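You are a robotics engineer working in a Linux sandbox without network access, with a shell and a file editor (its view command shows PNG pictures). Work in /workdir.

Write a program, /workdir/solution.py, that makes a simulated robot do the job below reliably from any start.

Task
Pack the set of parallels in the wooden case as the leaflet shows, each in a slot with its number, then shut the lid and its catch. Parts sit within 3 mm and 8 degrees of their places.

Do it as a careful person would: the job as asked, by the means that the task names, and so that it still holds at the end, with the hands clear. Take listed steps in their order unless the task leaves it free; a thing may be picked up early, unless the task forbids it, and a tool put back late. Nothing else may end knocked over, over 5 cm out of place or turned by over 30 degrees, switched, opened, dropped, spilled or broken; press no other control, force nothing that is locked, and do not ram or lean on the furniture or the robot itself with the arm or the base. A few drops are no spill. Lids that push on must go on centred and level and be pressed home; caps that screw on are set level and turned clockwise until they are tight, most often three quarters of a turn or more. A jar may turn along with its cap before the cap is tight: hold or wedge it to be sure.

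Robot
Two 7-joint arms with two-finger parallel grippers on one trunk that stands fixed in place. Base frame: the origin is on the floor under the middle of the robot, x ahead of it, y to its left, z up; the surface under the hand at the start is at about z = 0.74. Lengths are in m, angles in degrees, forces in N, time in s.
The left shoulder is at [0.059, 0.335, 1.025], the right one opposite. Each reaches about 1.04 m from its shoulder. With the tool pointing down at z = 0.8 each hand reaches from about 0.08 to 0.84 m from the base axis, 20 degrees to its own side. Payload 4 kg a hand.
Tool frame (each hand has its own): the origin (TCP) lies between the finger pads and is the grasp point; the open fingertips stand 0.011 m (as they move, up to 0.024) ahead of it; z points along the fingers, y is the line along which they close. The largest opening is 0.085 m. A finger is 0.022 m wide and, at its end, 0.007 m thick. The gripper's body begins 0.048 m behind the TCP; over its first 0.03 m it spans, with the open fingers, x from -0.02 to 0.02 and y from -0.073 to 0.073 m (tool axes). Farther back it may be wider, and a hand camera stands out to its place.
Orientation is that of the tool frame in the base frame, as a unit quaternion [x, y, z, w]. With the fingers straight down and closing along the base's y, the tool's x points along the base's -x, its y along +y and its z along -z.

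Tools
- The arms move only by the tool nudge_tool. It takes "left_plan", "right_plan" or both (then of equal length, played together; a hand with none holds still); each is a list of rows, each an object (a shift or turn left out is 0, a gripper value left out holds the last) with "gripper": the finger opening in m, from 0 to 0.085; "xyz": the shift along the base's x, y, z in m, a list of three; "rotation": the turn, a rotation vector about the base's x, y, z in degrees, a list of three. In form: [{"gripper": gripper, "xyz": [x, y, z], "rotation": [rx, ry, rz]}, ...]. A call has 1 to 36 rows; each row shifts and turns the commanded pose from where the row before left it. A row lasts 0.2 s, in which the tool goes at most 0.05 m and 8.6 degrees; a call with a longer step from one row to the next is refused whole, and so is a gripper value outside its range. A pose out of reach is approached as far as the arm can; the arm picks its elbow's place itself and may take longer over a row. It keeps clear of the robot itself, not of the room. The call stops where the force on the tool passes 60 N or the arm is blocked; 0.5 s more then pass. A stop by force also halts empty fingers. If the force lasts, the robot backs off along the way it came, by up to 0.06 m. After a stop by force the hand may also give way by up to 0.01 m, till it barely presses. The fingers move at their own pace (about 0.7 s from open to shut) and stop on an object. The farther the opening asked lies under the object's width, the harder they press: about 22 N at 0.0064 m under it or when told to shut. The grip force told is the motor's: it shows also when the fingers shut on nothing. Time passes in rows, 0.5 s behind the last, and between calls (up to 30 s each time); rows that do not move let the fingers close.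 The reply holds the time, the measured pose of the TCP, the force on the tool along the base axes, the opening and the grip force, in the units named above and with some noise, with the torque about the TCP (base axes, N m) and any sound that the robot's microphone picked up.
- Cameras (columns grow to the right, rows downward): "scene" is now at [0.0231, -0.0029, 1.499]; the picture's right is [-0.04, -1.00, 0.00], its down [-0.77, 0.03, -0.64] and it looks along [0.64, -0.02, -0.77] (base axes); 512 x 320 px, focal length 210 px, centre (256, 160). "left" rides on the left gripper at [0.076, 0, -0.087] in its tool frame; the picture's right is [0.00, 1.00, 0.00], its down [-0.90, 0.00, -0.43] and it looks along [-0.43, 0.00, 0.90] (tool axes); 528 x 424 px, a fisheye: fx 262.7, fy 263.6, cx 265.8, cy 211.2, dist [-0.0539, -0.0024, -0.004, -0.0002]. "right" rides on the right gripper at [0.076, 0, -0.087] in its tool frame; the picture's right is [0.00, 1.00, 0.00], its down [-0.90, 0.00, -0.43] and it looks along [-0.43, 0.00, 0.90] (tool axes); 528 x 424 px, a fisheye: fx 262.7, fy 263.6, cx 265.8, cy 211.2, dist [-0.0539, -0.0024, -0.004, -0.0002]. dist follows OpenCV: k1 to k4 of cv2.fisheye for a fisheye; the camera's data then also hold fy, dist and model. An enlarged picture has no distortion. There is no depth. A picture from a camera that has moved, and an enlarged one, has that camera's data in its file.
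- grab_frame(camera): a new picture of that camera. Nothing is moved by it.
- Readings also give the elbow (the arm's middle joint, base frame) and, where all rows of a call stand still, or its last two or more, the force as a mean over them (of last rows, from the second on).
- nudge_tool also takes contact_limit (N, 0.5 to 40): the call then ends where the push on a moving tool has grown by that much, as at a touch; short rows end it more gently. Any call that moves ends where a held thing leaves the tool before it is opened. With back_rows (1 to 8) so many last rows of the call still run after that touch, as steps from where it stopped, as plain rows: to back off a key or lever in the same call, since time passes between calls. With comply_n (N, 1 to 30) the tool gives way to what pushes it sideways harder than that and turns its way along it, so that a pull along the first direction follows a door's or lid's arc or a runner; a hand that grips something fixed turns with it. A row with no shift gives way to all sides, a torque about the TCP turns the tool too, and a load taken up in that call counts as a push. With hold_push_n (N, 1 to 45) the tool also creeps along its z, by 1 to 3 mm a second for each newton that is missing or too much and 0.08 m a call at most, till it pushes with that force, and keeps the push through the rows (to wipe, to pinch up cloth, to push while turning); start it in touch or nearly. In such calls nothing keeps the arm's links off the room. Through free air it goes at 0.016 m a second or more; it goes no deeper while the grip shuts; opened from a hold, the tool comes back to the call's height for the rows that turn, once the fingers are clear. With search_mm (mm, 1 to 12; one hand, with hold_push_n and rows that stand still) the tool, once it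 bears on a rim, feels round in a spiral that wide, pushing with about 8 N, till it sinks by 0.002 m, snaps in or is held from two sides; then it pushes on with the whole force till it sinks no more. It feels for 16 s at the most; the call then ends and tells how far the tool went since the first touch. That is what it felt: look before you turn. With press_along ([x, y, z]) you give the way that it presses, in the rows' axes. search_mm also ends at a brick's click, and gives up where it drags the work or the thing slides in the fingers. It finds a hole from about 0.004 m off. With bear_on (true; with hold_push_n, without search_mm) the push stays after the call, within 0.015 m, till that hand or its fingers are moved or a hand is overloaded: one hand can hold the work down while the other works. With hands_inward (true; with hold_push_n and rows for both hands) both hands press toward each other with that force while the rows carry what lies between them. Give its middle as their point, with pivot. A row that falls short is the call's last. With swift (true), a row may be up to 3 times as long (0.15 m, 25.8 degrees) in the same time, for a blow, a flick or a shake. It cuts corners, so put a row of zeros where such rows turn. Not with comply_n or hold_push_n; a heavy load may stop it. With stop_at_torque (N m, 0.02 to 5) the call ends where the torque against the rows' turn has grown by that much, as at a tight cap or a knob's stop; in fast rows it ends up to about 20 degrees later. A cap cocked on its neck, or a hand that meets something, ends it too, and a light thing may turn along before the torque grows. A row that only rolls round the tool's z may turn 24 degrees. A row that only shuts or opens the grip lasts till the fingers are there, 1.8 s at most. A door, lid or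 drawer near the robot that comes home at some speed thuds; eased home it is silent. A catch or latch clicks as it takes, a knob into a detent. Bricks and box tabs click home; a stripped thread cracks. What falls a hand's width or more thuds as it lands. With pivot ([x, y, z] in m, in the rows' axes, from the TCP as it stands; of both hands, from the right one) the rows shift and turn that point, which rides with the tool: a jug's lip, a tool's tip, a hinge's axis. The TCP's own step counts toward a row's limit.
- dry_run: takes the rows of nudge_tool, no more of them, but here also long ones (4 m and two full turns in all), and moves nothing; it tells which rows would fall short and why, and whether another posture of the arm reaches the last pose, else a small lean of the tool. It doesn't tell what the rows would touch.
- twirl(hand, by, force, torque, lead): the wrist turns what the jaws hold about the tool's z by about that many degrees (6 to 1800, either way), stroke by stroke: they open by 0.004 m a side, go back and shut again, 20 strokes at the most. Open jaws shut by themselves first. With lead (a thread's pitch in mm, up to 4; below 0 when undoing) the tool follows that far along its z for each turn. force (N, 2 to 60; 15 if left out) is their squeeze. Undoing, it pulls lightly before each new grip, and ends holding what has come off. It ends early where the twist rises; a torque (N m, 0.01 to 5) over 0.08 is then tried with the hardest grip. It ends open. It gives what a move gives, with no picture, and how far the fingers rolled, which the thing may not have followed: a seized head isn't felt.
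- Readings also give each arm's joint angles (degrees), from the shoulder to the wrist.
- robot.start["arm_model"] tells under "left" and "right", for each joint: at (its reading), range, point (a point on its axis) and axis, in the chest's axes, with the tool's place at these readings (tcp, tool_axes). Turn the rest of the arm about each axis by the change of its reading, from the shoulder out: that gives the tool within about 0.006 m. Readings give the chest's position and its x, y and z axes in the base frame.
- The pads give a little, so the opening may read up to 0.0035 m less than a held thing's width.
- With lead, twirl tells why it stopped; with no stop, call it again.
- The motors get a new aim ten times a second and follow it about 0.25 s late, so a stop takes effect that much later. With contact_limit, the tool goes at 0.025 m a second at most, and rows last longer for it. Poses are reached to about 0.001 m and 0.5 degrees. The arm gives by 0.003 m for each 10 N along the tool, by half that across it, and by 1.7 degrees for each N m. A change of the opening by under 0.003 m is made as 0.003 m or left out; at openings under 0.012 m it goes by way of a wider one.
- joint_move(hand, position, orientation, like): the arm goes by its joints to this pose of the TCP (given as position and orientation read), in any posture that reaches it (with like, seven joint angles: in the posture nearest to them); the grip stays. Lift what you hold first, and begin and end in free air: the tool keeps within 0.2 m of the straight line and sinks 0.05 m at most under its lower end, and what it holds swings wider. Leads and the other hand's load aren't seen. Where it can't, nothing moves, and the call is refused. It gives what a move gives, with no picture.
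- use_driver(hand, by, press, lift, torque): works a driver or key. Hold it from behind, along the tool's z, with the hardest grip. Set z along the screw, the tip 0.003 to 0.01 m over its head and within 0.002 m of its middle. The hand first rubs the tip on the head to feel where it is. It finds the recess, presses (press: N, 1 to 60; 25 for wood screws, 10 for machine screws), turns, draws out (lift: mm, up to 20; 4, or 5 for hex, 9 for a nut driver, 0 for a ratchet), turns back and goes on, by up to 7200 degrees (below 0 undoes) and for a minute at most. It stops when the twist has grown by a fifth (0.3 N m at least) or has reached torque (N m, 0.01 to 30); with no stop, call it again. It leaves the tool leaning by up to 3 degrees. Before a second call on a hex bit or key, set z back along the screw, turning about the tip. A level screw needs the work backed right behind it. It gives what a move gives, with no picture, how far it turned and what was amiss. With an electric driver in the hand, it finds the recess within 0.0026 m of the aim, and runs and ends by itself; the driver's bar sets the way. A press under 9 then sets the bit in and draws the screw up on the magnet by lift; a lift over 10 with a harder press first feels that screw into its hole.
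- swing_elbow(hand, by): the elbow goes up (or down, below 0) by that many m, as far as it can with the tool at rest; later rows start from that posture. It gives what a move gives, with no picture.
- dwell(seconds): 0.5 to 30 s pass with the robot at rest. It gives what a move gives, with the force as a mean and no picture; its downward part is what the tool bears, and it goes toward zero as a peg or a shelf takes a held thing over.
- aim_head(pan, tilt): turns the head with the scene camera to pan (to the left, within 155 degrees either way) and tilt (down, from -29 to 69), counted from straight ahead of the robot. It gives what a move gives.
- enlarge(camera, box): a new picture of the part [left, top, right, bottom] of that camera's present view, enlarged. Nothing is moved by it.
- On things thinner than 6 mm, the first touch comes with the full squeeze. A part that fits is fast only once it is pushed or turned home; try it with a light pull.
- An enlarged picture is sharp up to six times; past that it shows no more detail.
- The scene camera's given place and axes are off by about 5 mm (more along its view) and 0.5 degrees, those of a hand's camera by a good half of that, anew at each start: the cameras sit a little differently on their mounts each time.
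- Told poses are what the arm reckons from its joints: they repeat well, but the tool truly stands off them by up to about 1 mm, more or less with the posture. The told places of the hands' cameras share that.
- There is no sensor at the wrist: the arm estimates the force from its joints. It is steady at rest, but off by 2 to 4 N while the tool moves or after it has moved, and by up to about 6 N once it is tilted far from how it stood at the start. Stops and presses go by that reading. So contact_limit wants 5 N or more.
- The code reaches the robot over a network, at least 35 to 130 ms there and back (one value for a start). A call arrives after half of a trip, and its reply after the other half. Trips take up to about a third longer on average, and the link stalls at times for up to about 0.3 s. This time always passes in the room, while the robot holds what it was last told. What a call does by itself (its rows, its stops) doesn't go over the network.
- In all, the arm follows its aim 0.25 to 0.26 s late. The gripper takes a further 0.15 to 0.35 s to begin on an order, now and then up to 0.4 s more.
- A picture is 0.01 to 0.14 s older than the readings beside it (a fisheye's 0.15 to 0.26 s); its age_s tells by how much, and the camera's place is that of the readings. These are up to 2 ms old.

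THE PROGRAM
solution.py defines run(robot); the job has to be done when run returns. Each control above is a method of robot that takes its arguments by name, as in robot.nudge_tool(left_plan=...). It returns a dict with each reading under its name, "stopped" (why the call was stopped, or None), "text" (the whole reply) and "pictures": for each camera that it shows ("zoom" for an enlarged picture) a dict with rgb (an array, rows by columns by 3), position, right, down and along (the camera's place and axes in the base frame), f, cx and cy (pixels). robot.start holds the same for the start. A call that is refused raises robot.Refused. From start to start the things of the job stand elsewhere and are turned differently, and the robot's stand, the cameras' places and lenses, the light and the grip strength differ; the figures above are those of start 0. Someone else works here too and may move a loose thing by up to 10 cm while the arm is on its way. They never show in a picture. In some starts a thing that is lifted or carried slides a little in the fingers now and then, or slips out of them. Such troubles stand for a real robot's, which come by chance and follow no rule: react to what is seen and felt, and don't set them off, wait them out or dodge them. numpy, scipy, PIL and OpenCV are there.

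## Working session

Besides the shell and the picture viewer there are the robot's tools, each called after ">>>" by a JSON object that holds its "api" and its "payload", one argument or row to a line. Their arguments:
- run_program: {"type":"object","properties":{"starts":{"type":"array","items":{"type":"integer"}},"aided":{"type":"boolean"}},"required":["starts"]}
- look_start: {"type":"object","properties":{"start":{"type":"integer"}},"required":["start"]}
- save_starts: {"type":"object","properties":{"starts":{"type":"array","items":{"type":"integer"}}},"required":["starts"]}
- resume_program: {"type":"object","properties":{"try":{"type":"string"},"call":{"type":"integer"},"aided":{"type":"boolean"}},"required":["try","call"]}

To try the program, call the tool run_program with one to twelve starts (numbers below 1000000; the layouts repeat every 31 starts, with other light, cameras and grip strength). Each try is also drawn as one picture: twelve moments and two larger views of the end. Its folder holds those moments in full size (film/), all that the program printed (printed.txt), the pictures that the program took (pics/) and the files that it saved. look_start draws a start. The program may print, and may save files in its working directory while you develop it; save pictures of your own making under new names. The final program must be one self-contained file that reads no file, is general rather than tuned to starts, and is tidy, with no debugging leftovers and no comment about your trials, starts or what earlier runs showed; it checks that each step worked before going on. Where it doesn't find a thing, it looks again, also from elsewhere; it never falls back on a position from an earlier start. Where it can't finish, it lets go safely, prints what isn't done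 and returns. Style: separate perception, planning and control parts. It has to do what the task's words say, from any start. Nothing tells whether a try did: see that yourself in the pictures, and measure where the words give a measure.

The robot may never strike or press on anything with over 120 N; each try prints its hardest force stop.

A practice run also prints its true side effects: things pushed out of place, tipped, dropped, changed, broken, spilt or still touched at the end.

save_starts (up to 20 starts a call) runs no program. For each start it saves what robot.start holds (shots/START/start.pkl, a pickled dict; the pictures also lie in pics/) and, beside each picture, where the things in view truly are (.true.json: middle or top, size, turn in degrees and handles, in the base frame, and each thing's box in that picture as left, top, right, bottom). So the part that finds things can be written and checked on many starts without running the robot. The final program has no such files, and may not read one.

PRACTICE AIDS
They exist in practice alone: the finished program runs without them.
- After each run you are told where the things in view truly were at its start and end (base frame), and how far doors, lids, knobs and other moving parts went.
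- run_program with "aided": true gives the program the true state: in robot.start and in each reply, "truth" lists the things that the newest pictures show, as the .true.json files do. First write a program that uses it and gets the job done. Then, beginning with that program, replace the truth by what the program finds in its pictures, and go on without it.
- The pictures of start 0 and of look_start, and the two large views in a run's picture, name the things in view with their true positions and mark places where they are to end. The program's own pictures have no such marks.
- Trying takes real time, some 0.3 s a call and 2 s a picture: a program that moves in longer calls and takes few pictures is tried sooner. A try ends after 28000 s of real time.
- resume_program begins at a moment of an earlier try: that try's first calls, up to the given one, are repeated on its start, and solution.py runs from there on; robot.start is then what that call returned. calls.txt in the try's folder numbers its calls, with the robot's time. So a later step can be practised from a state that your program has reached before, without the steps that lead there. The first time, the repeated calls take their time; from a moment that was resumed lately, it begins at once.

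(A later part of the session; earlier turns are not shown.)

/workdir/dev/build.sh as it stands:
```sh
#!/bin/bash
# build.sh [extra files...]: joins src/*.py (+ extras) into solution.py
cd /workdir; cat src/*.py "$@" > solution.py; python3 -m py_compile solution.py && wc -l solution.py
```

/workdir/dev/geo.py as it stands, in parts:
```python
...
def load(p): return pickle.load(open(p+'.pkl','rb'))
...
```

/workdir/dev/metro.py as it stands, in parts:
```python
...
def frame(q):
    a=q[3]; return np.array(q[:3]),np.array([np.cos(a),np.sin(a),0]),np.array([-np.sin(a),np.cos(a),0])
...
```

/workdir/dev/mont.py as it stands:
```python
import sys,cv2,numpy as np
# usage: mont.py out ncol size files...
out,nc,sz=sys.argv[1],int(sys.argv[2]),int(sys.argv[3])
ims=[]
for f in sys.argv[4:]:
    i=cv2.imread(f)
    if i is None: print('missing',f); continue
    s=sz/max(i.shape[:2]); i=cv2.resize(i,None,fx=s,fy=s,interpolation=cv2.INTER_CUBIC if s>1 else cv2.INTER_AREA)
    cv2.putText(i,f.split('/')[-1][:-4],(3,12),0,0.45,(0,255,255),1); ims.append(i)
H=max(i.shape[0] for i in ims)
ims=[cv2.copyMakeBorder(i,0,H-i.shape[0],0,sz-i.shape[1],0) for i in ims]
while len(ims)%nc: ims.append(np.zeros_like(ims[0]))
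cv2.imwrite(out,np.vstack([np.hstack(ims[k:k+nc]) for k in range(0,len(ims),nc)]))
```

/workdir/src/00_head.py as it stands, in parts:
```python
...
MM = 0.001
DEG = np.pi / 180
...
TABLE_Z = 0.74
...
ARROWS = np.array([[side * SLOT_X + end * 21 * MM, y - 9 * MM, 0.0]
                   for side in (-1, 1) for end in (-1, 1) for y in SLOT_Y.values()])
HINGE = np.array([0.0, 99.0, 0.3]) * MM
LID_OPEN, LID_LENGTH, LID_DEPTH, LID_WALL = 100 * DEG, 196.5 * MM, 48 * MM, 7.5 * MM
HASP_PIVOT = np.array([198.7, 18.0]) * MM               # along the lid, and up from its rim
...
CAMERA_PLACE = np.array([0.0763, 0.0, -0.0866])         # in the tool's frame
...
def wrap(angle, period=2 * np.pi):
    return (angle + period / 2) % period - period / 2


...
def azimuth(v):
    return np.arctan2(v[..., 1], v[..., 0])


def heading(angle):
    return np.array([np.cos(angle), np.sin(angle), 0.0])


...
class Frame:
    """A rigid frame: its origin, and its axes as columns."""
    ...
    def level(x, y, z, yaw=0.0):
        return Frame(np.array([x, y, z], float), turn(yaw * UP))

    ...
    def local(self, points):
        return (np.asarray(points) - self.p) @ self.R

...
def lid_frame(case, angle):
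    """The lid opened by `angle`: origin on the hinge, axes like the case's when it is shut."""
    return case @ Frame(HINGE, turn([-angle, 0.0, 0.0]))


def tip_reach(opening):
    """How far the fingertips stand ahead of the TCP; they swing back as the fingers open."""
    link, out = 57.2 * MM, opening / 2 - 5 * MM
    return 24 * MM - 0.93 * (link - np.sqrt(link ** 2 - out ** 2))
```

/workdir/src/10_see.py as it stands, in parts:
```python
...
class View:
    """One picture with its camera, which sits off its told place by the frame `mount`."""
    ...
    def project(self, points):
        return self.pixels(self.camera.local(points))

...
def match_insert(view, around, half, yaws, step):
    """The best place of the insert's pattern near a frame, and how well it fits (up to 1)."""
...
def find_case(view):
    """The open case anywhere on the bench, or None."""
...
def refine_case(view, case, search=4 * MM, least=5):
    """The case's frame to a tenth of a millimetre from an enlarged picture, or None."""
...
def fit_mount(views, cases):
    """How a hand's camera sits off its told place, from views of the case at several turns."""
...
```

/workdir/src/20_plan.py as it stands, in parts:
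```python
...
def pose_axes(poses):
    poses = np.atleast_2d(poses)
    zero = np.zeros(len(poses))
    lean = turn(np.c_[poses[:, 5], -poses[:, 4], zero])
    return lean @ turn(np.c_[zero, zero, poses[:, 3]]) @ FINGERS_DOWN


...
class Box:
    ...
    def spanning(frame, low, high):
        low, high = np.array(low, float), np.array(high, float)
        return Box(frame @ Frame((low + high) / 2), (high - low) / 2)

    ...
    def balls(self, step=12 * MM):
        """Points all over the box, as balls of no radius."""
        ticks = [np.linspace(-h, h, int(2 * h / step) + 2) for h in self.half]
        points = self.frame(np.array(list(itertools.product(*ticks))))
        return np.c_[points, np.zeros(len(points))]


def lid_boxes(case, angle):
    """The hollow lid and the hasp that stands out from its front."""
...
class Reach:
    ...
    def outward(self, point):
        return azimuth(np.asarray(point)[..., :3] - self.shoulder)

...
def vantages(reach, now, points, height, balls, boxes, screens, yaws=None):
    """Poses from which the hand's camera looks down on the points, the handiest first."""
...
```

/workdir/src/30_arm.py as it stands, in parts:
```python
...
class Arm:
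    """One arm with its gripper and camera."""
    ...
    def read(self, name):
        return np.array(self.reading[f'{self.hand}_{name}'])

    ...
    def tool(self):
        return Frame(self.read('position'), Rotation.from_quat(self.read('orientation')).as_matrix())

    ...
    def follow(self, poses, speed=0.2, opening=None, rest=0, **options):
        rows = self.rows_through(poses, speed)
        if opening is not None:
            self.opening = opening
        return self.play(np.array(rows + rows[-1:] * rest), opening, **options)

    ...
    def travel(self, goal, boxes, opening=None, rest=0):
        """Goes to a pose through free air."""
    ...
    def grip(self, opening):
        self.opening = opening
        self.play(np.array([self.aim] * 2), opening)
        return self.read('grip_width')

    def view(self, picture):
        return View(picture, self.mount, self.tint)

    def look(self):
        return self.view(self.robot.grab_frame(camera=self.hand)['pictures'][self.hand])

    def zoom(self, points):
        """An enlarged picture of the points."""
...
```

View /workdir/pics/a.png

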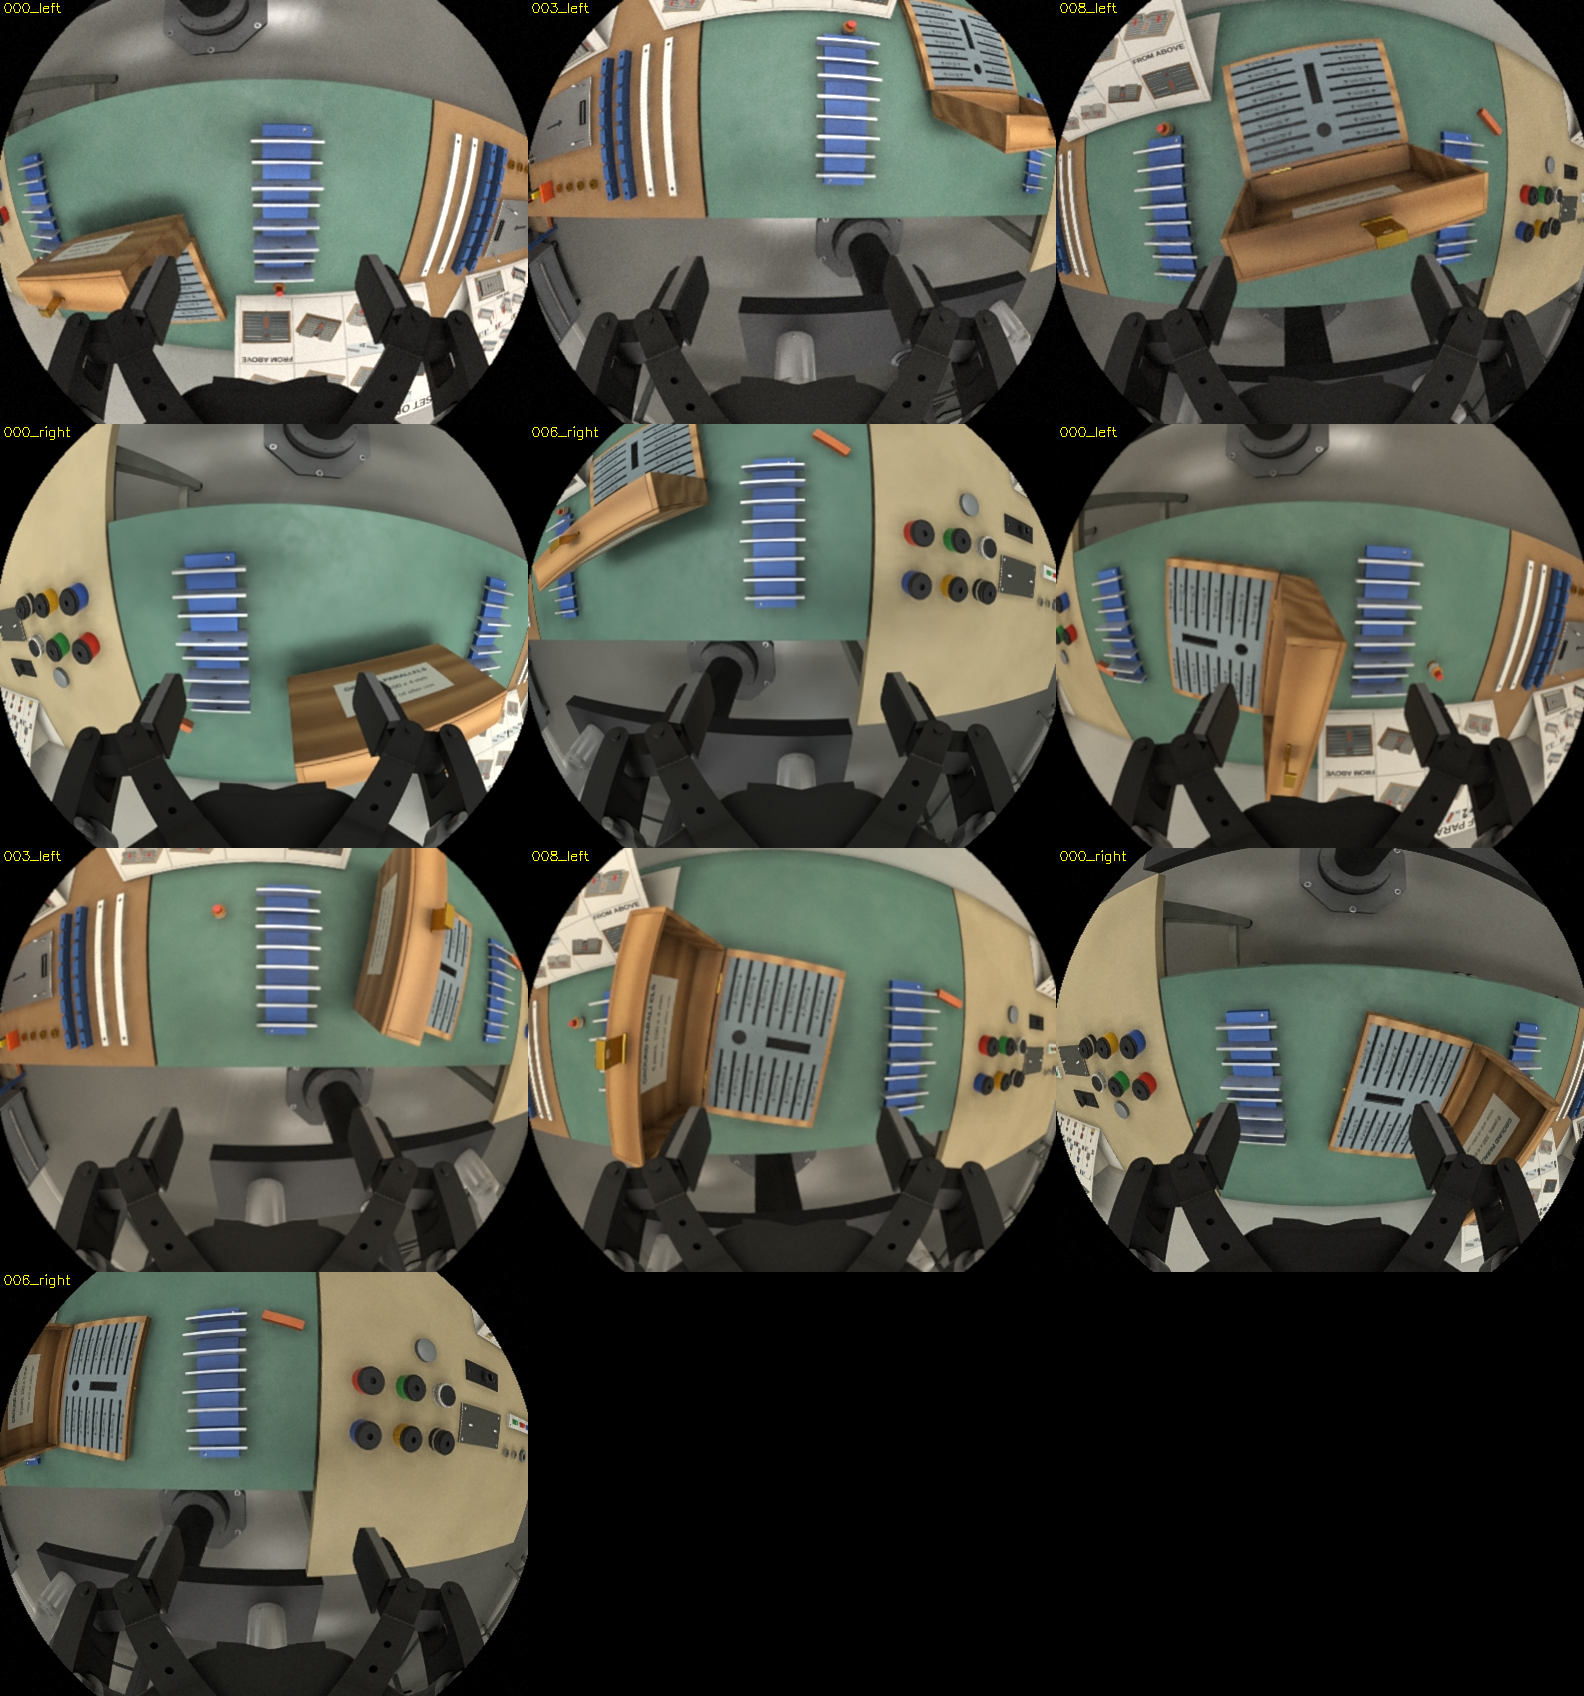

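```bash
cd /workdir && cat shots/5/pics/000_left.true.json | head -40; ls shots/5 shots/5/pics; ls runs/004_start0 runs/005_start5 runs/006_start21
```

```text
{"time_s": 0.0, "things": [{"name": "wooden case", "centre": [0.692, 0.086, 0.754], "size": [0.276, 0.201, 0.028], "yaw": 178.0, "tilt": 0, "foot_top_z": [0.74, 0.768], "box": [74, 163, 207, 321]}, {"name": "steel parallel", "centre": [0.536, 0.345, 0.76], "size": [0.1, 0.004, 0.026], "yaw": -90.0, "tilt": 0, "foot_top_z": [0.747, 0.773], "box": [269, 150, 350, 160]}, {"name": "steel parallel", "centre": [0.568, 0.345, 0.756], "size": [0.1, 0.004, 0.018], "yaw": -90.0, "tilt": 0, "foot_top_z": [0.747, 0.765], "box": [269, 175, 346, 183]}, {"name": "steel parallel", "centre": [0.6, 0.345, 0.766], "size": [0.1, 0.004, 0.038], "yaw": -90.0, "tilt": 0, "foot_top_z": [0.747, 0.785], "box": [269, 197, 347, 211]}, {"name": "steel parallel", "centre": [0.632, 0.345, 0.758], "size": [0.1, 0.004, 0.022], "yaw": -90.0, "tilt": 0, "foot_top_z": [0.747, 0.769], "box": [269, 218, 341, 228]}, {"name": "steel parallel", "centre": [0.664, 0.345, 0.764], "size": [0.1, 0.004, 0.034], "yaw": -90.0, "tilt": 0, "foot_top_z": [0.747, 0.781], "box": [269, 237, 341, 253]}, {"name": "steel parallel", "centre": [0.696, 0.345, 0.77], "size": [0.1, 0.004, 0.046], "yaw": -90.0, "tilt": 0, "foot_top_z": [0.747, 0.793], "box": [269, 253, 339, 276]}, {"name": "steel parallel", "centre": [0.728, 0.345, 0.762], "size": [0.1, 0.004, 0.03], "yaw": -90.0, "tilt": 0, "foot_top_z": [0.747, 0.777], "box": [269, 274, 333, 285]}, {"name": "steel parallel", "centre": [0.76, 0.345, 0.768], "size": [0.1, 0.004, 0.042], "yaw": -90.0, "tilt": 0, "foot_top_z": [0.747, 0.789], "box": [268, 285, 332, 305]}, {"name": "steel parallel", "centre": [0.536, -0.195, 0.758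], "size": [0.1, 0.004, 0.022], "yaw": -90.0, "tilt": 0, "foot_top_z": [0.747, 0.769], "box": [11, 170, 38, 181]}, {"name": "steel parallel", "centre": [0.568, -0.195, 0.762], "size": [0.1, 0.004, 0.03], "yaw": -90.0, "tilt": 0, "foot_top_z": [0.747, 0.777], "box": [12, 186, 40, 196]}, {"name": "steel parallel", "centre": [0.6, -0.195, 0.756], "size": [0.1, 0.004, 0.018], "yaw": -90.0, "tilt": 0, "foot_top_z": [0.747, 0.765]}, {"name": "steel parallel", "centre": [0.632, -0.195, 0.768], "size": [0.1, 0.004, 0.042], "yaw": -90.0, "tilt": 0, "foot_top_z": [0.747, 0.789]}, {"name": "steel parallel", "centre": [0.664, -0.195, 0.76], "size": [0.1, 0.004, 0.026], "yaw": -90.0, "tilt": 0, "foot_top_z": [0.747, 0.773]}, {"name": "steel parallel", "centre": [0.696, -0.195, 0.766], "size": [0.1, 0.004, 0.038], "yaw": -90.0, "tilt": 0, "foot_top_z": [0.747, 0.785]}, {"name": "steel parallel", "centre": [0.728, -0.195, 0.77], "size": [0.1, 0.004, 0.046], "yaw": -90.0, "tilt": 0, "foot_top_z": [0.747, 0.793]}]}shots/5:
pics
start.pkl

shots/5/pics:
000_left.json
000_left.png
000_left.true.json
000_right.json
000_right.png
000_right.true.json
000_scene.json
000_scene.png
000_scene.true.json
runs/004_start0:
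above.pkl
above.png
above_all.pkl
above_all.png
above_z1.pkl
above_z1.png
above_z2.pkl
above_z2.png
above_z3.pkl
above_z3.png
calls.txt
film
film.png
front.pkl
front.png
front2.pkl
front2.png
front2_pin.pkl
front2_pin.png
front3.pkl
front3.png
front3_catch.pkl
front3_catch.png
front_all.pkl
front_all.png
front_pin.pkl
front_pin.png
grip1.pkl
grip1.png
grip1_z.pkl
grip1_z.png
pics
printed.txt
side.pkl
side.png
side_all.pkl
side_all.png
side_hinge.pkl
side_hinge.png
side_top.pkl
side_top.png
solution.py
top.pkl
top.png
top_catch.pkl
top_catch.png

runs/005_start5:
bot1.pkl
bot1.png
bot1z.pkl
bot1z.png
bot2.pkl
bot2.png
bot2z.pkl
bot2z.png
calls.txt
film
film.png
g12.pkl
g12.png
g12z.pkl
g12z.png
grip.pkl
grip.png
gripscene.pkl
gripscene.png
gripz.pkl
gripz.png
pics
printed.txt
rack1z.pkl
rack1z.png
rack2z.pkl
rack2z.png
rack3.pkl
rack3.png
rack3z.pkl
rack3z.png
rack4.pkl
rack4.png
rack4z.pkl
rack4z.png
shut.pkl
shut.png
shutz.pkl
shutz.png
solution.py
stone1.pkl
stone1.png
stone1z.pkl
stone1z.png
stone2.pkl
stone2.png
stone2z.pkl
stone2z.png

runs/006_start21:
calls.txt
film
film.png
l100.pkl
l100.png
l55a.pkl
l55a.png
l55b.pkl
l55b.png
l64a.pkl
l64a.png
l64b.pkl
l64b.png
l72a.pkl
l72a.png
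l72b.pkl
l72b.png
l80a.pkl
l80a.png
l80b.pkl
l80b.png
l90a.pkl
l90a.png
l90b.pkl
l90b.png
pics
printed.txt
solution.py
```

```bash
cd /workdir && python3 dev/mont.py pics/a.png 3 528 runs/003_start22/leaf_z*.png runs/003_start22/case_z0.png
```

```text
(no output)
```

View /workdir/pics/a.png

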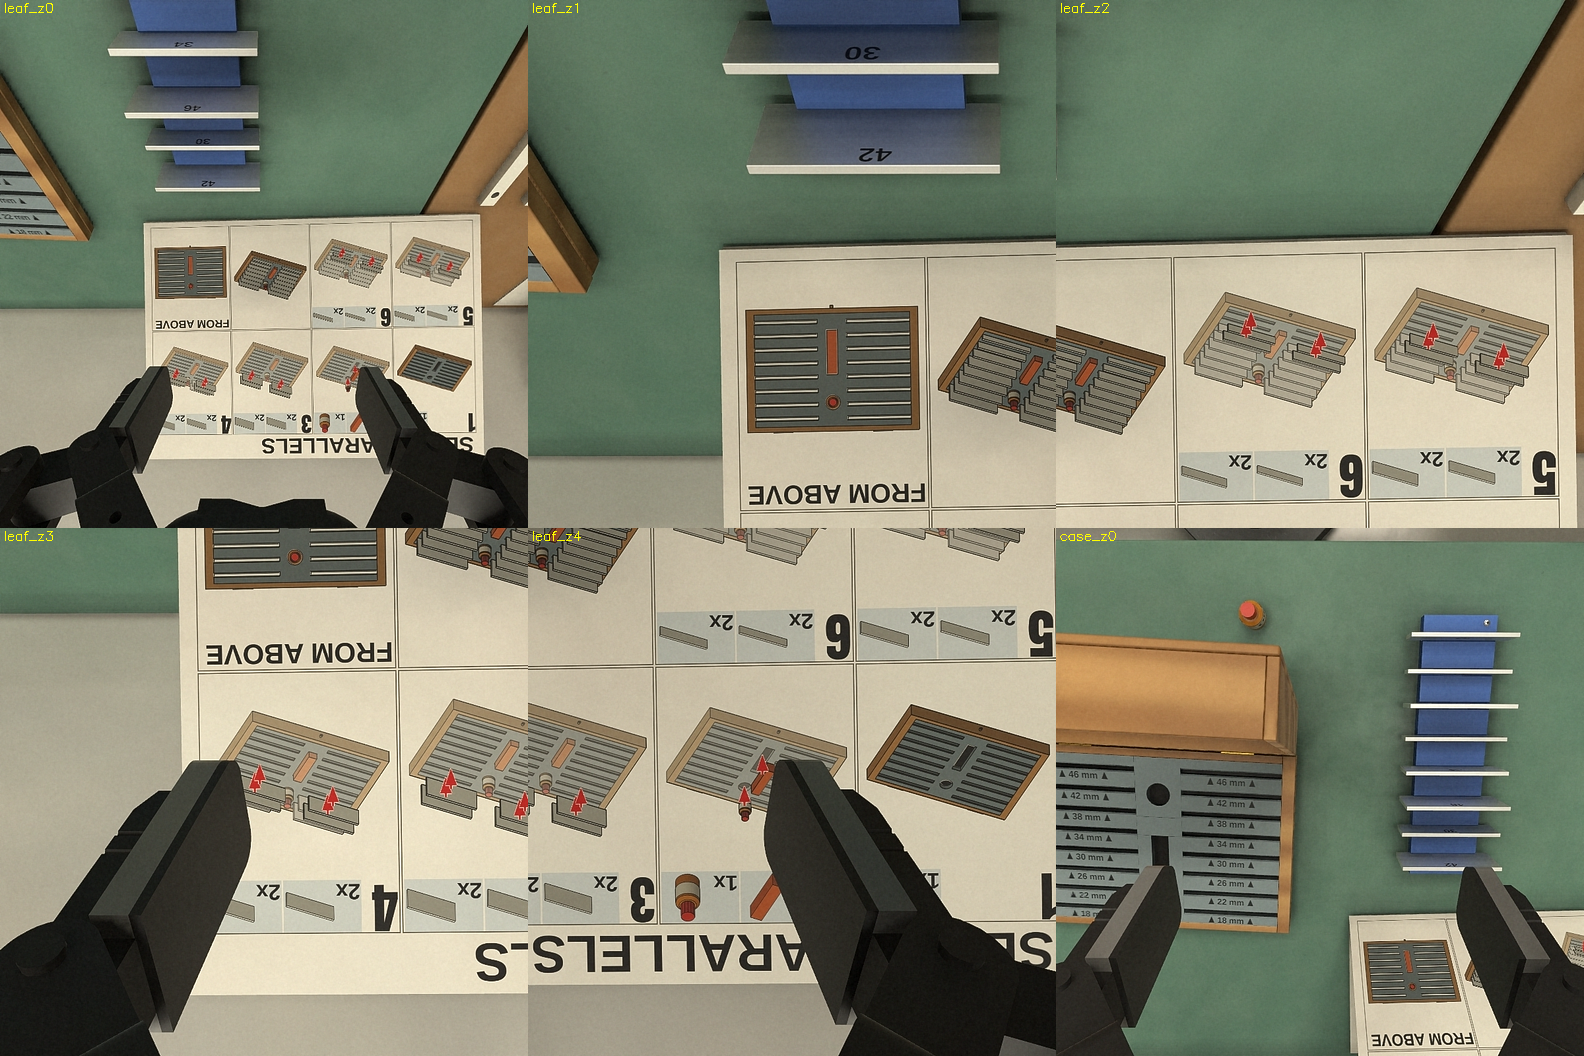

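```bash
cd /workdir && cat > dev/layouts.py <<'E'
import json,glob,numpy as np
def layout(s):
    case=None; P={}
    for f in glob.glob(f'/workdir/shots/{s}/pics/*.true.json'):
        for t in json.load(open(f))['things']:
            if 'case' in t['name']: case=t
            elif 'parallel' in t['name']: P[tuple(t['centre'][:2])]=t
    xs=[k[0] for k in P]; ys=[k[1] for k in P]
    return case['centre'][0],case['centre'][1],case['yaw'],min(xs),max(ys),P
if __name__=='__main__':
    for s in range(31):
        L=layout(s); print(s,L[:5])
E
python3 dev/layouts.py; python3 dev/mont.py pics/a.png 4 400 runs/006_start21/l*.png
```

```text
0 (0.636, 0.026, -177.0, 0.536, 0.295)
1 (0.679, -0.017, 82.0, 0.536, 0.245)
2 (0.676, 0.027, 79.0, 0.486, 0.295)
3 (0.68, 0.015, 36.0, 0.486, 0.295)
4 (0.733, -0.041, 87.0, 0.486, 0.245)
5 (0.692, 0.086, 178.0, 0.536, 0.345)
6 (0.669, -0.057, -2.0, 0.486, 0.295)
7 (0.62, 0.006, -12.0, 0.486, 0.295)
8 (0.722, -0.113, 150.0, 0.486, 0.195)
9 (0.62, 0.036, -172.0, 0.486, 0.295)
10 (0.684, -0.003, 165.0, 0.486, 0.295)
11 (0.616, 0.033, 170.0, 0.486, 0.345)
12 (0.597, -0.014, -7.0, 0.486, 0.295)
13 (0.664, 0.036, 176.0, 0.486, 0.295)
14 (0.636, -0.011, 103.0, 0.486, 0.295)
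15 (0.609, 0.131, 93.0, 0.486, 0.345)
16 (0.629, -0.021, -25.0, 0.486, 0.295)
17 (0.704, 0.065, 28.0, 0.486, 0.345)
18 (0.638, -0.013, 179.0, 0.486, 0.245)
19 (0.774, -0.021, 102.0, 0.486, 0.245)
20 (0.68, 0.027, 178.0, 0.486, 0.245)
21 (0.578, 0.048, 175.0, 0.486, 0.295)
22 (0.694, -0.005, 87.0, 0.486, 0.295)
23 (0.602, -0.006, 27.0, 0.486, 0.295)
24 (0.692, -0.035, -22.0, 0.536, 0.245)
25 (0.778, -0.002, 127.0, 0.486, 0.295)
26 (0.495, -0.036, 89.0, 0.386, 0.195)
27 (0.653, 0.096, 160.0, 0.486, 0.345)
28 (0.577, -0.047, -8.0, 0.486, 0.195)
29 (0.667, -0.006, 126.0, 0.486, 0.295)
30 (0.663, -0.046, 81.0, 0.536, 0.245)
```

View /workdir/pics/a.png

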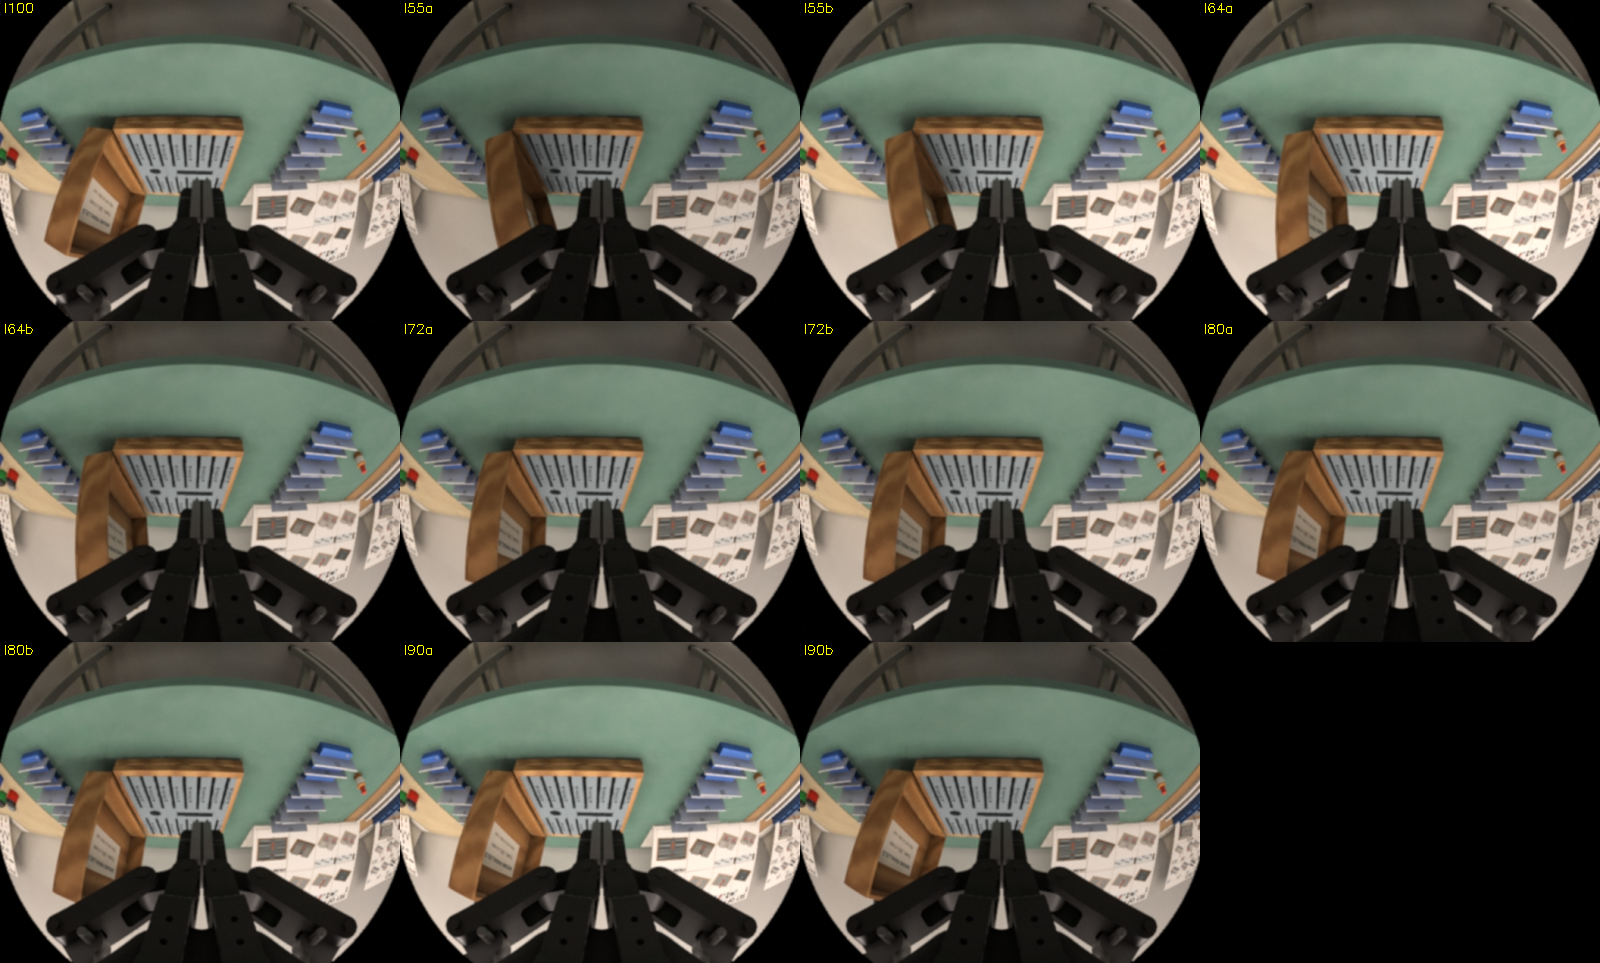

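```bash
cd /workdir && cat > dev/exp2.py <<'E'

import pickle, time
def run(robot):
    arms={h:Arm(robot,h) for h in('left','right')}
    TABLE=[Box.spanning(Frame(np.zeros(3)),[0.2,-1,0],[1.5,1,TABLE_Z])]
    SKY=TABLE+[Box.spanning(Frame(np.zeros(3)),[0.35,-0.45,0],[1.5,0.6,1.03])]
    def eye(arm,x,y,z,lean):
        out=arm.reach.outward([x,y,z]); pose=np.r_[x,y,z,0,lean*DEG*heading(out)[:2]]
        pose[:3]-=pose_axes(pose)[0]@CAMERA_PLACE; return pose
    for h,a in arms.items():
        s=1 if h=='left' else -1
        up=a.aim.copy(); up[2]=1.10; a.follow([up,eye(a,0.58,0.33*s,1.19,5)],rest=1); a.look()
    L,R=arms['left'],arms['right']; home={h:a.aim.copy() for h,a in arms.items()}
    R.travel(eye(R,0.68,-0.02,1.18,15),SKY,rest=1)
    case=find_case(R.look()); print(case.p,case.yaw/DEG)
    lid=lid_boxes(case,LID_OPEN)
    low=[Box.spanning(Frame(np.zeros(3)),[0.3,-0.6,0],[1.5,0.6,0.80])]
    boxes=TABLE+lid+low
    pts=case(ARROWS[[0,7,24,31]]*1.15); out=R.reach.outward(case.p); views=[];cases=[]
    for yaws in (np.array([60,80,100,120]),-np.array([60,80,100,120])):
        R.travel(next(vantages(R.reach,R.aim,pts,0.24,R.balls(),boxes,lid,out+yaws*DEG)),boxes,rest=2)
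        v=R.zoom(pts); sc,c=match_insert(v,case,0.15,np.arange(-2,2.1,0.5)*DEG,1*MM); views.append(v); cases.append(refine_case(v,c))
    R.mount,case,e=fit_mount(views,cases); print(case.p,case.yaw/DEG)
    # left watches from the near side
    L.travel(np.r_[0.36,0.22,0.93,150*DEG,25*DEG,-20*DEG],boxes,rest=1)
    front=-case.R[:,1]; yaw=azimuth(front); o=R.reach.outward(case.p); yaw=o+wrap(yaw-o)
    def at(tip,lean):
        pose=np.r_[tip,yaw,lean*front[:2]]; pose[:3]-=pose_axes(pose)[0][:,2]*tip_reach(0); return pose
    def arc(th,gap=0.0):
        lean=np.clip(th-70*DEG,0,30*DEG)
        rise=11*MM*abs(np.sin(th-lean))
        return at(lid_frame(case,th)([0,-178*MM,LID_DEPTH+rise+gap]),lean)
    def say(n,a=R): print(n,a.reading['time_s'],a.reading['stopped'],a.read('wrist_force'),[l for l in a.reading['text'].split('\n') if 'ound' in l or 'click' in l or 'thud' in l])
    R.grip(0.0)
    R.travel(arc(100*DEG,18*MM),boxes,rest=2); say('behind'); L.look()
    th0=100
    for th in (85,72,60,45,25):
        R.follow([arc(t*DEG) for t in np.linspace(th0,th,5)],0.05,rest=2,contact_limit=15); say(th)
        R.follow([arc(th*DEG,15*MM)],0.05,rest=5); say('back'); L.look(); th0=th
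    R.follow([arc(t*DEG) for t in np.linspace(th0,-2,6)],0.05,rest=2,contact_limit=10); say('shut'); print(case.local(R.tool([0,0,tip_reach(0)]))/MM)
    R.follow([arc(0,40*MM)],0.05); L.look()
    pivot=np.array([0,HINGE[1]-HASP_PIVOT[0],HASP_PIVOT[1]])
    def hasp(a,gap=0.0,r=24*MM):
        d=np.array([0,-np.sin(a),-np.cos(a)]); n=np.array([0,-np.cos(a),np.sin(a)])
        return at(case(pivot+r*d+(2*MM+gap)*n+[0,-11*MM,0]),0.0)
    up=hasp(90*DEG,50*MM); R.follow([up],0.1,rest=2); R.zoom(case(pivot+np.array([[-.04,-.06,-.03],[.04,.03,.03]]))); 
    cz=lambda: L.zoom(case(pivot+np.array([[-.04,-.06,-.04],[.04,.03,.04]])))
    cz()
    a0=90
    R.follow([hasp(a0*DEG,8*MM)],0.1)
    for a in (60,30,10,-8):
        R.follow([hasp(t*DEG) for t in np.linspace(a0,a,4)],0.03,rest=2,contact_limit=15); say(f'hasp{a}'); print(case.local(R.tool([0,0,tip_reach(0)]))/MM); cz(); a0=a
    R.follow([hasp(0,15*MM)],0.05,rest=3); cz()
    R.follow([hasp(0,15*MM)+[0,0,0.1,0,0,0]],0.1,rest=3); cz()
E
dev/build.sh dev/exp2.py
```

```text
685 solution.py
```

>>> {"api": "run_program", "payload": {
  "starts": [21]
}}

```text
start 21: the program ran to its end; ended at 106 s after 48 calls; force stops 0; side effects: none; picture: runs/008_start21/film.png
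truly, at the start (base frame, m): wooden case middle [0.578, 0.048, 0.754], turned 175.0 degrees; steel parallel middle [0.486, 0.295, 0.76], turned -90.0 degrees; steel parallel middle [0.518, 0.295, 0.756], turned -90.0 degrees; steel parallel middle [0.55, 0.295, 0.766], turned -90.0 degrees; steel parallel middle [0.582, 0.295, 0.758], turned -90.0 degrees; steel parallel middle [0.614, 0.295, 0.764], turned -90.0 degrees; steel parallel middle [0.646, 0.295, 0.77], turned -90.0 degrees; steel parallel middle [0.678, 0.295, 0.762], turned -90.0 degrees; steel parallel middle [0.71, 0.295, 0.768], turned -90.0 degrees; steel parallel middle [0.486, -0.245, 0.758], turned -90.0 degrees; steel parallel middle [0.518, -0.245, 0.762], turned -90.0 degrees; steel parallel middle [0.55, -0.245, 0.756], turned -90.0 degrees; steel parallel middle [0.582, -0.245, 0.768], turned -90.0 degrees; steel parallel middle [0.614, -0.245, 0.76], turned -90.0 degrees; steel parallel middle [0.646, -0.245, 0.766], turned -90.0 degrees; steel parallel middle [0.678, -0.245, 0.77], turned -90.0 degrees
truly, at the end (base frame, m): wooden case middle [0.578, 0.048, 0.754], turned 175.0 degrees; steel parallel middle [0.486, 0.295, 0.76], turned -90.0 degrees; steel parallel middle [0.518, 0.295, 0.756], turned -90.0 degrees; steel parallel middle [0.55, 0.295, 0.766], turned -90.0 degrees; steel parallel middle [0.582, 0.295, 0.758], turned -90.0 degrees; steel parallel middle [0.614, 0.295, 0.764], turned -90.0 degrees; steel parallel middle [0.646, 0.295, 0.77], turned -90.0 degrees; steel parallel middle [0.678, 0.295, 0.762], turned -90.0 degrees; steel parallel middle [0.71, 0.295, 0.768], turned -90.0 degrees; steel parallel middle [0.486, -0.245, 0.758], turned -90.0 degrees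; steel parallel middle [0.518, -0.245, 0.762], turned -90.0 degrees; steel parallel middle [0.55, -0.245, 0.756], turned -90.0 degrees; steel parallel middle [0.582, -0.245, 0.768], turned -90.0 degrees; steel parallel middle [0.614, -0.245, 0.76], turned -90.0 degrees; steel parallel middle [0.646, -0.245, 0.766], turned -90.0 degrees; steel parallel middle [0.678, -0.245, 0.77], turned -90.0 degrees
[0.57773793 0.05525825 0.768     ] 174.99999999999997
[0.57783575 0.04656898 0.768     ] 175.40855134538367
behind 42.9 None [ 3.6 -2.1 -0.2] []
85 48.0 None [ 2.4 -1.9  1.5] []
back 50.4 None [ 2.3 -2.6 -0.9] []
72 55.4 None [ 2.2 -3.6 -0.4] []
back 57.7 None [ 1.8 -2.9  0.1] []
60 62.8 None [ 1.8 -2.1 -0.3] ['heard: thud']
back 65.1 None [ 0.8 -1.8 -0.6] []
45 70.1 None [ 1.  -2.5 -0.4] []
back 72.5 None [ 2.1 -2.5 -0.2] []
25 77.7 None [ 1.9 -1.5 -0.3] []
back 80.1 None [ 1.9 -1.2  0. ] []
shut 86.2 stopped in row 25 (right hand): the force on the tool changed by as much as was asked; the commanded pose now lies on the row's line, as far along as the tool got [ 0.7 -2.8  1.9] []
[ -3.94158108 -81.64625674  50.40386197]
hasp60 93.6 None [ 1.9 -0.1  0.9] []
[   2.00420759 -130.74929277   26.5045759 ]
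hasp30 97.1 None [ 1.1 -0.4  0.9] []
[  -0.2374072  -124.08274931   -2.0959952 ]
hasp10 99.5 None [ 1.4 -1.7  0.7] []
[  -0.60640513 -116.98952434   -5.1959952 ]
hasp-8 101.9 None [4.8 4.9 0.4] ['heard: click']
[   0.48510187 -113.08964823   -4.19599516]
```

```bash
cd /workdir && ls runs/008_start21/pics/*.png; python3 dev/mont.py pics/a.png 5 320 $(ls runs/008_start21/pics/*.png | tail -15)
```

```text
runs/008_start21/pics/000_left.png
runs/008_start21/pics/000_right.png
runs/008_start21/pics/000_scene.png
runs/008_start21/pics/003_left.png
runs/008_start21/pics/006_right.png
runs/008_start21/pics/008_right.png
runs/008_start21/pics/011_zoom.png
runs/008_start21/pics/014_zoom.png
runs/008_start21/pics/020_left.png
runs/008_start21/pics/024_left.png
runs/008_start21/pics/028_left.png
runs/008_start21/pics/032_left.png
runs/008_start21/pics/036_left.png
runs/008_start21/pics/040_left.png
runs/008_start21/pics/044_left.png
runs/008_start21/pics/046_zoom.png
runs/008_start21/pics/047_zoom.png
runs/008_start21/pics/051_zoom.png
runs/008_start21/pics/054_zoom.png
runs/008_start21/pics/056_zoom.png
runs/008_start21/pics/058_zoom.png
runs/008_start21/pics/061_zoom.png
runs/008_start21/pics/063_zoom.png
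```

View /workdir/pics/a.png

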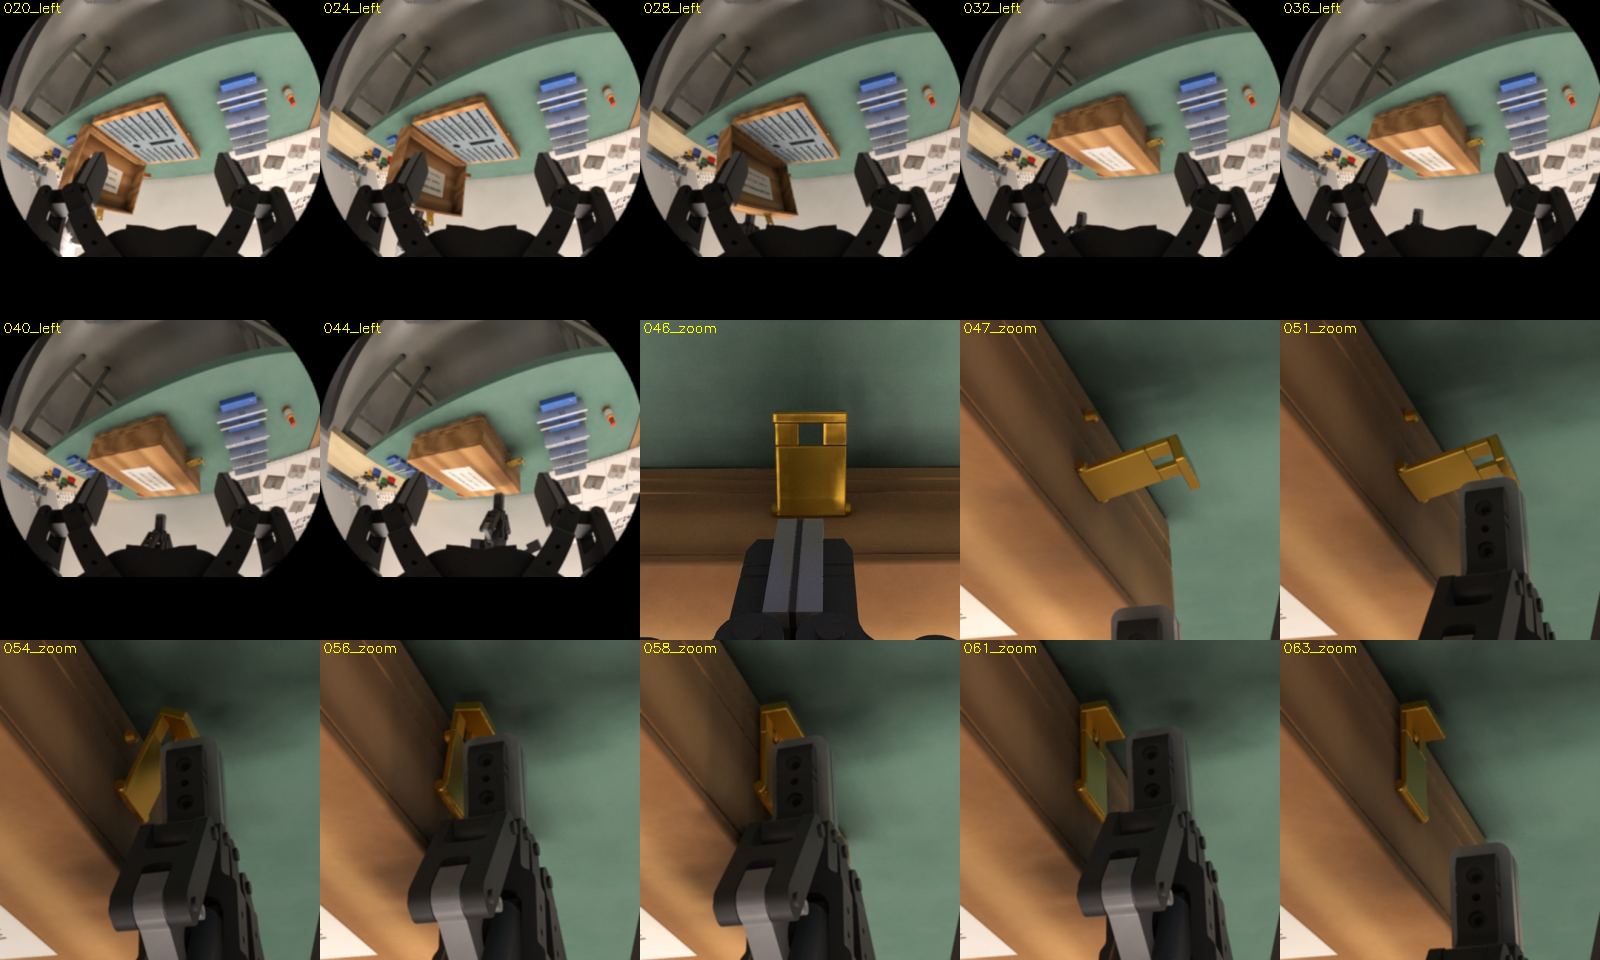

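```bash
cd /workdir && cat > dev/lib.py <<'E'
import sys,json,glob,pickle,cv2,numpy as np
np.set_printoptions(precision=4,suppress=True,linewidth=200)
for f in sorted(glob.glob('/workdir/src/*.py')): exec(compile(open(f).read(),f,'exec'))
def pic(path):
    path=path[:-4] if path.endswith('.png') else path
    d=json.load(open(path+'.json')); d={k:(np.array(v) if isinstance(v,list) else v) for k,v in d.items()}
    d['rgb']=cv2.imread(path+'.png')[:,:,::-1].copy(); return d
def draw_box(im,view,box,col=(0,0,255),s=1):
    c=np.array(list(itertools.product(*[(-h,h) for h in box.half])))
    for i in range(8):
        for j in range(i):
            if (c[i]!=c[j]).sum()==1:
                u=(view.project(box.frame(np.linspace(c[i],c[j],12)))+0.5)*s-0.5
                cv2.polylines(im,[(u*16).astype(np.int32)],False,col,1,cv2.LINE_AA,4)
def bgr(view,s=1): return cv2.resize(view.rgb[:,:,::-1].copy(),None,fx=s,fy=s,interpolation=cv2.INTER_CUBIC)
E
cat runs/008_start21/pics/020_left.json; cat > /tmp/t.py <<'E'
exec(open('/workdir/dev/lib.py').read())
case=Frame.level(0.5778,0.0466,0.768,175*DEG); ims=[]
for n,a in (('020',100),('024',85),('028',72)):
    v=View(pic(f'runs/008_start21/pics/{n}_left')); im=bgr(v,3)
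    draw_box(im,v,Box.spanning(lid_frame(case,a*DEG),[-.1375,-LID_LENGTH,0],[.1375,0,LID_DEPTH]),s=3)
    ims.append(im[400:1200,250:900])
cv2.imwrite('pics/a.png',np.hstack(ims))
E
python3 /tmp/t.py
```

```text
{"position": [0.2667, 0.2761, 0.9629], "right": [0.5186, 0.8517, -0.0745], "down": [0.4934, -0.227, 0.8396], "along": [0.6982, -0.4723, -0.538], "f": 262.7, "cx": 265.8, "cy": 211.2, "fy": 263.6, "dist": [-0.0539, -0.0024, -0.004, -0.0002], "model": "fisheye", "age_s": 0.249}
```

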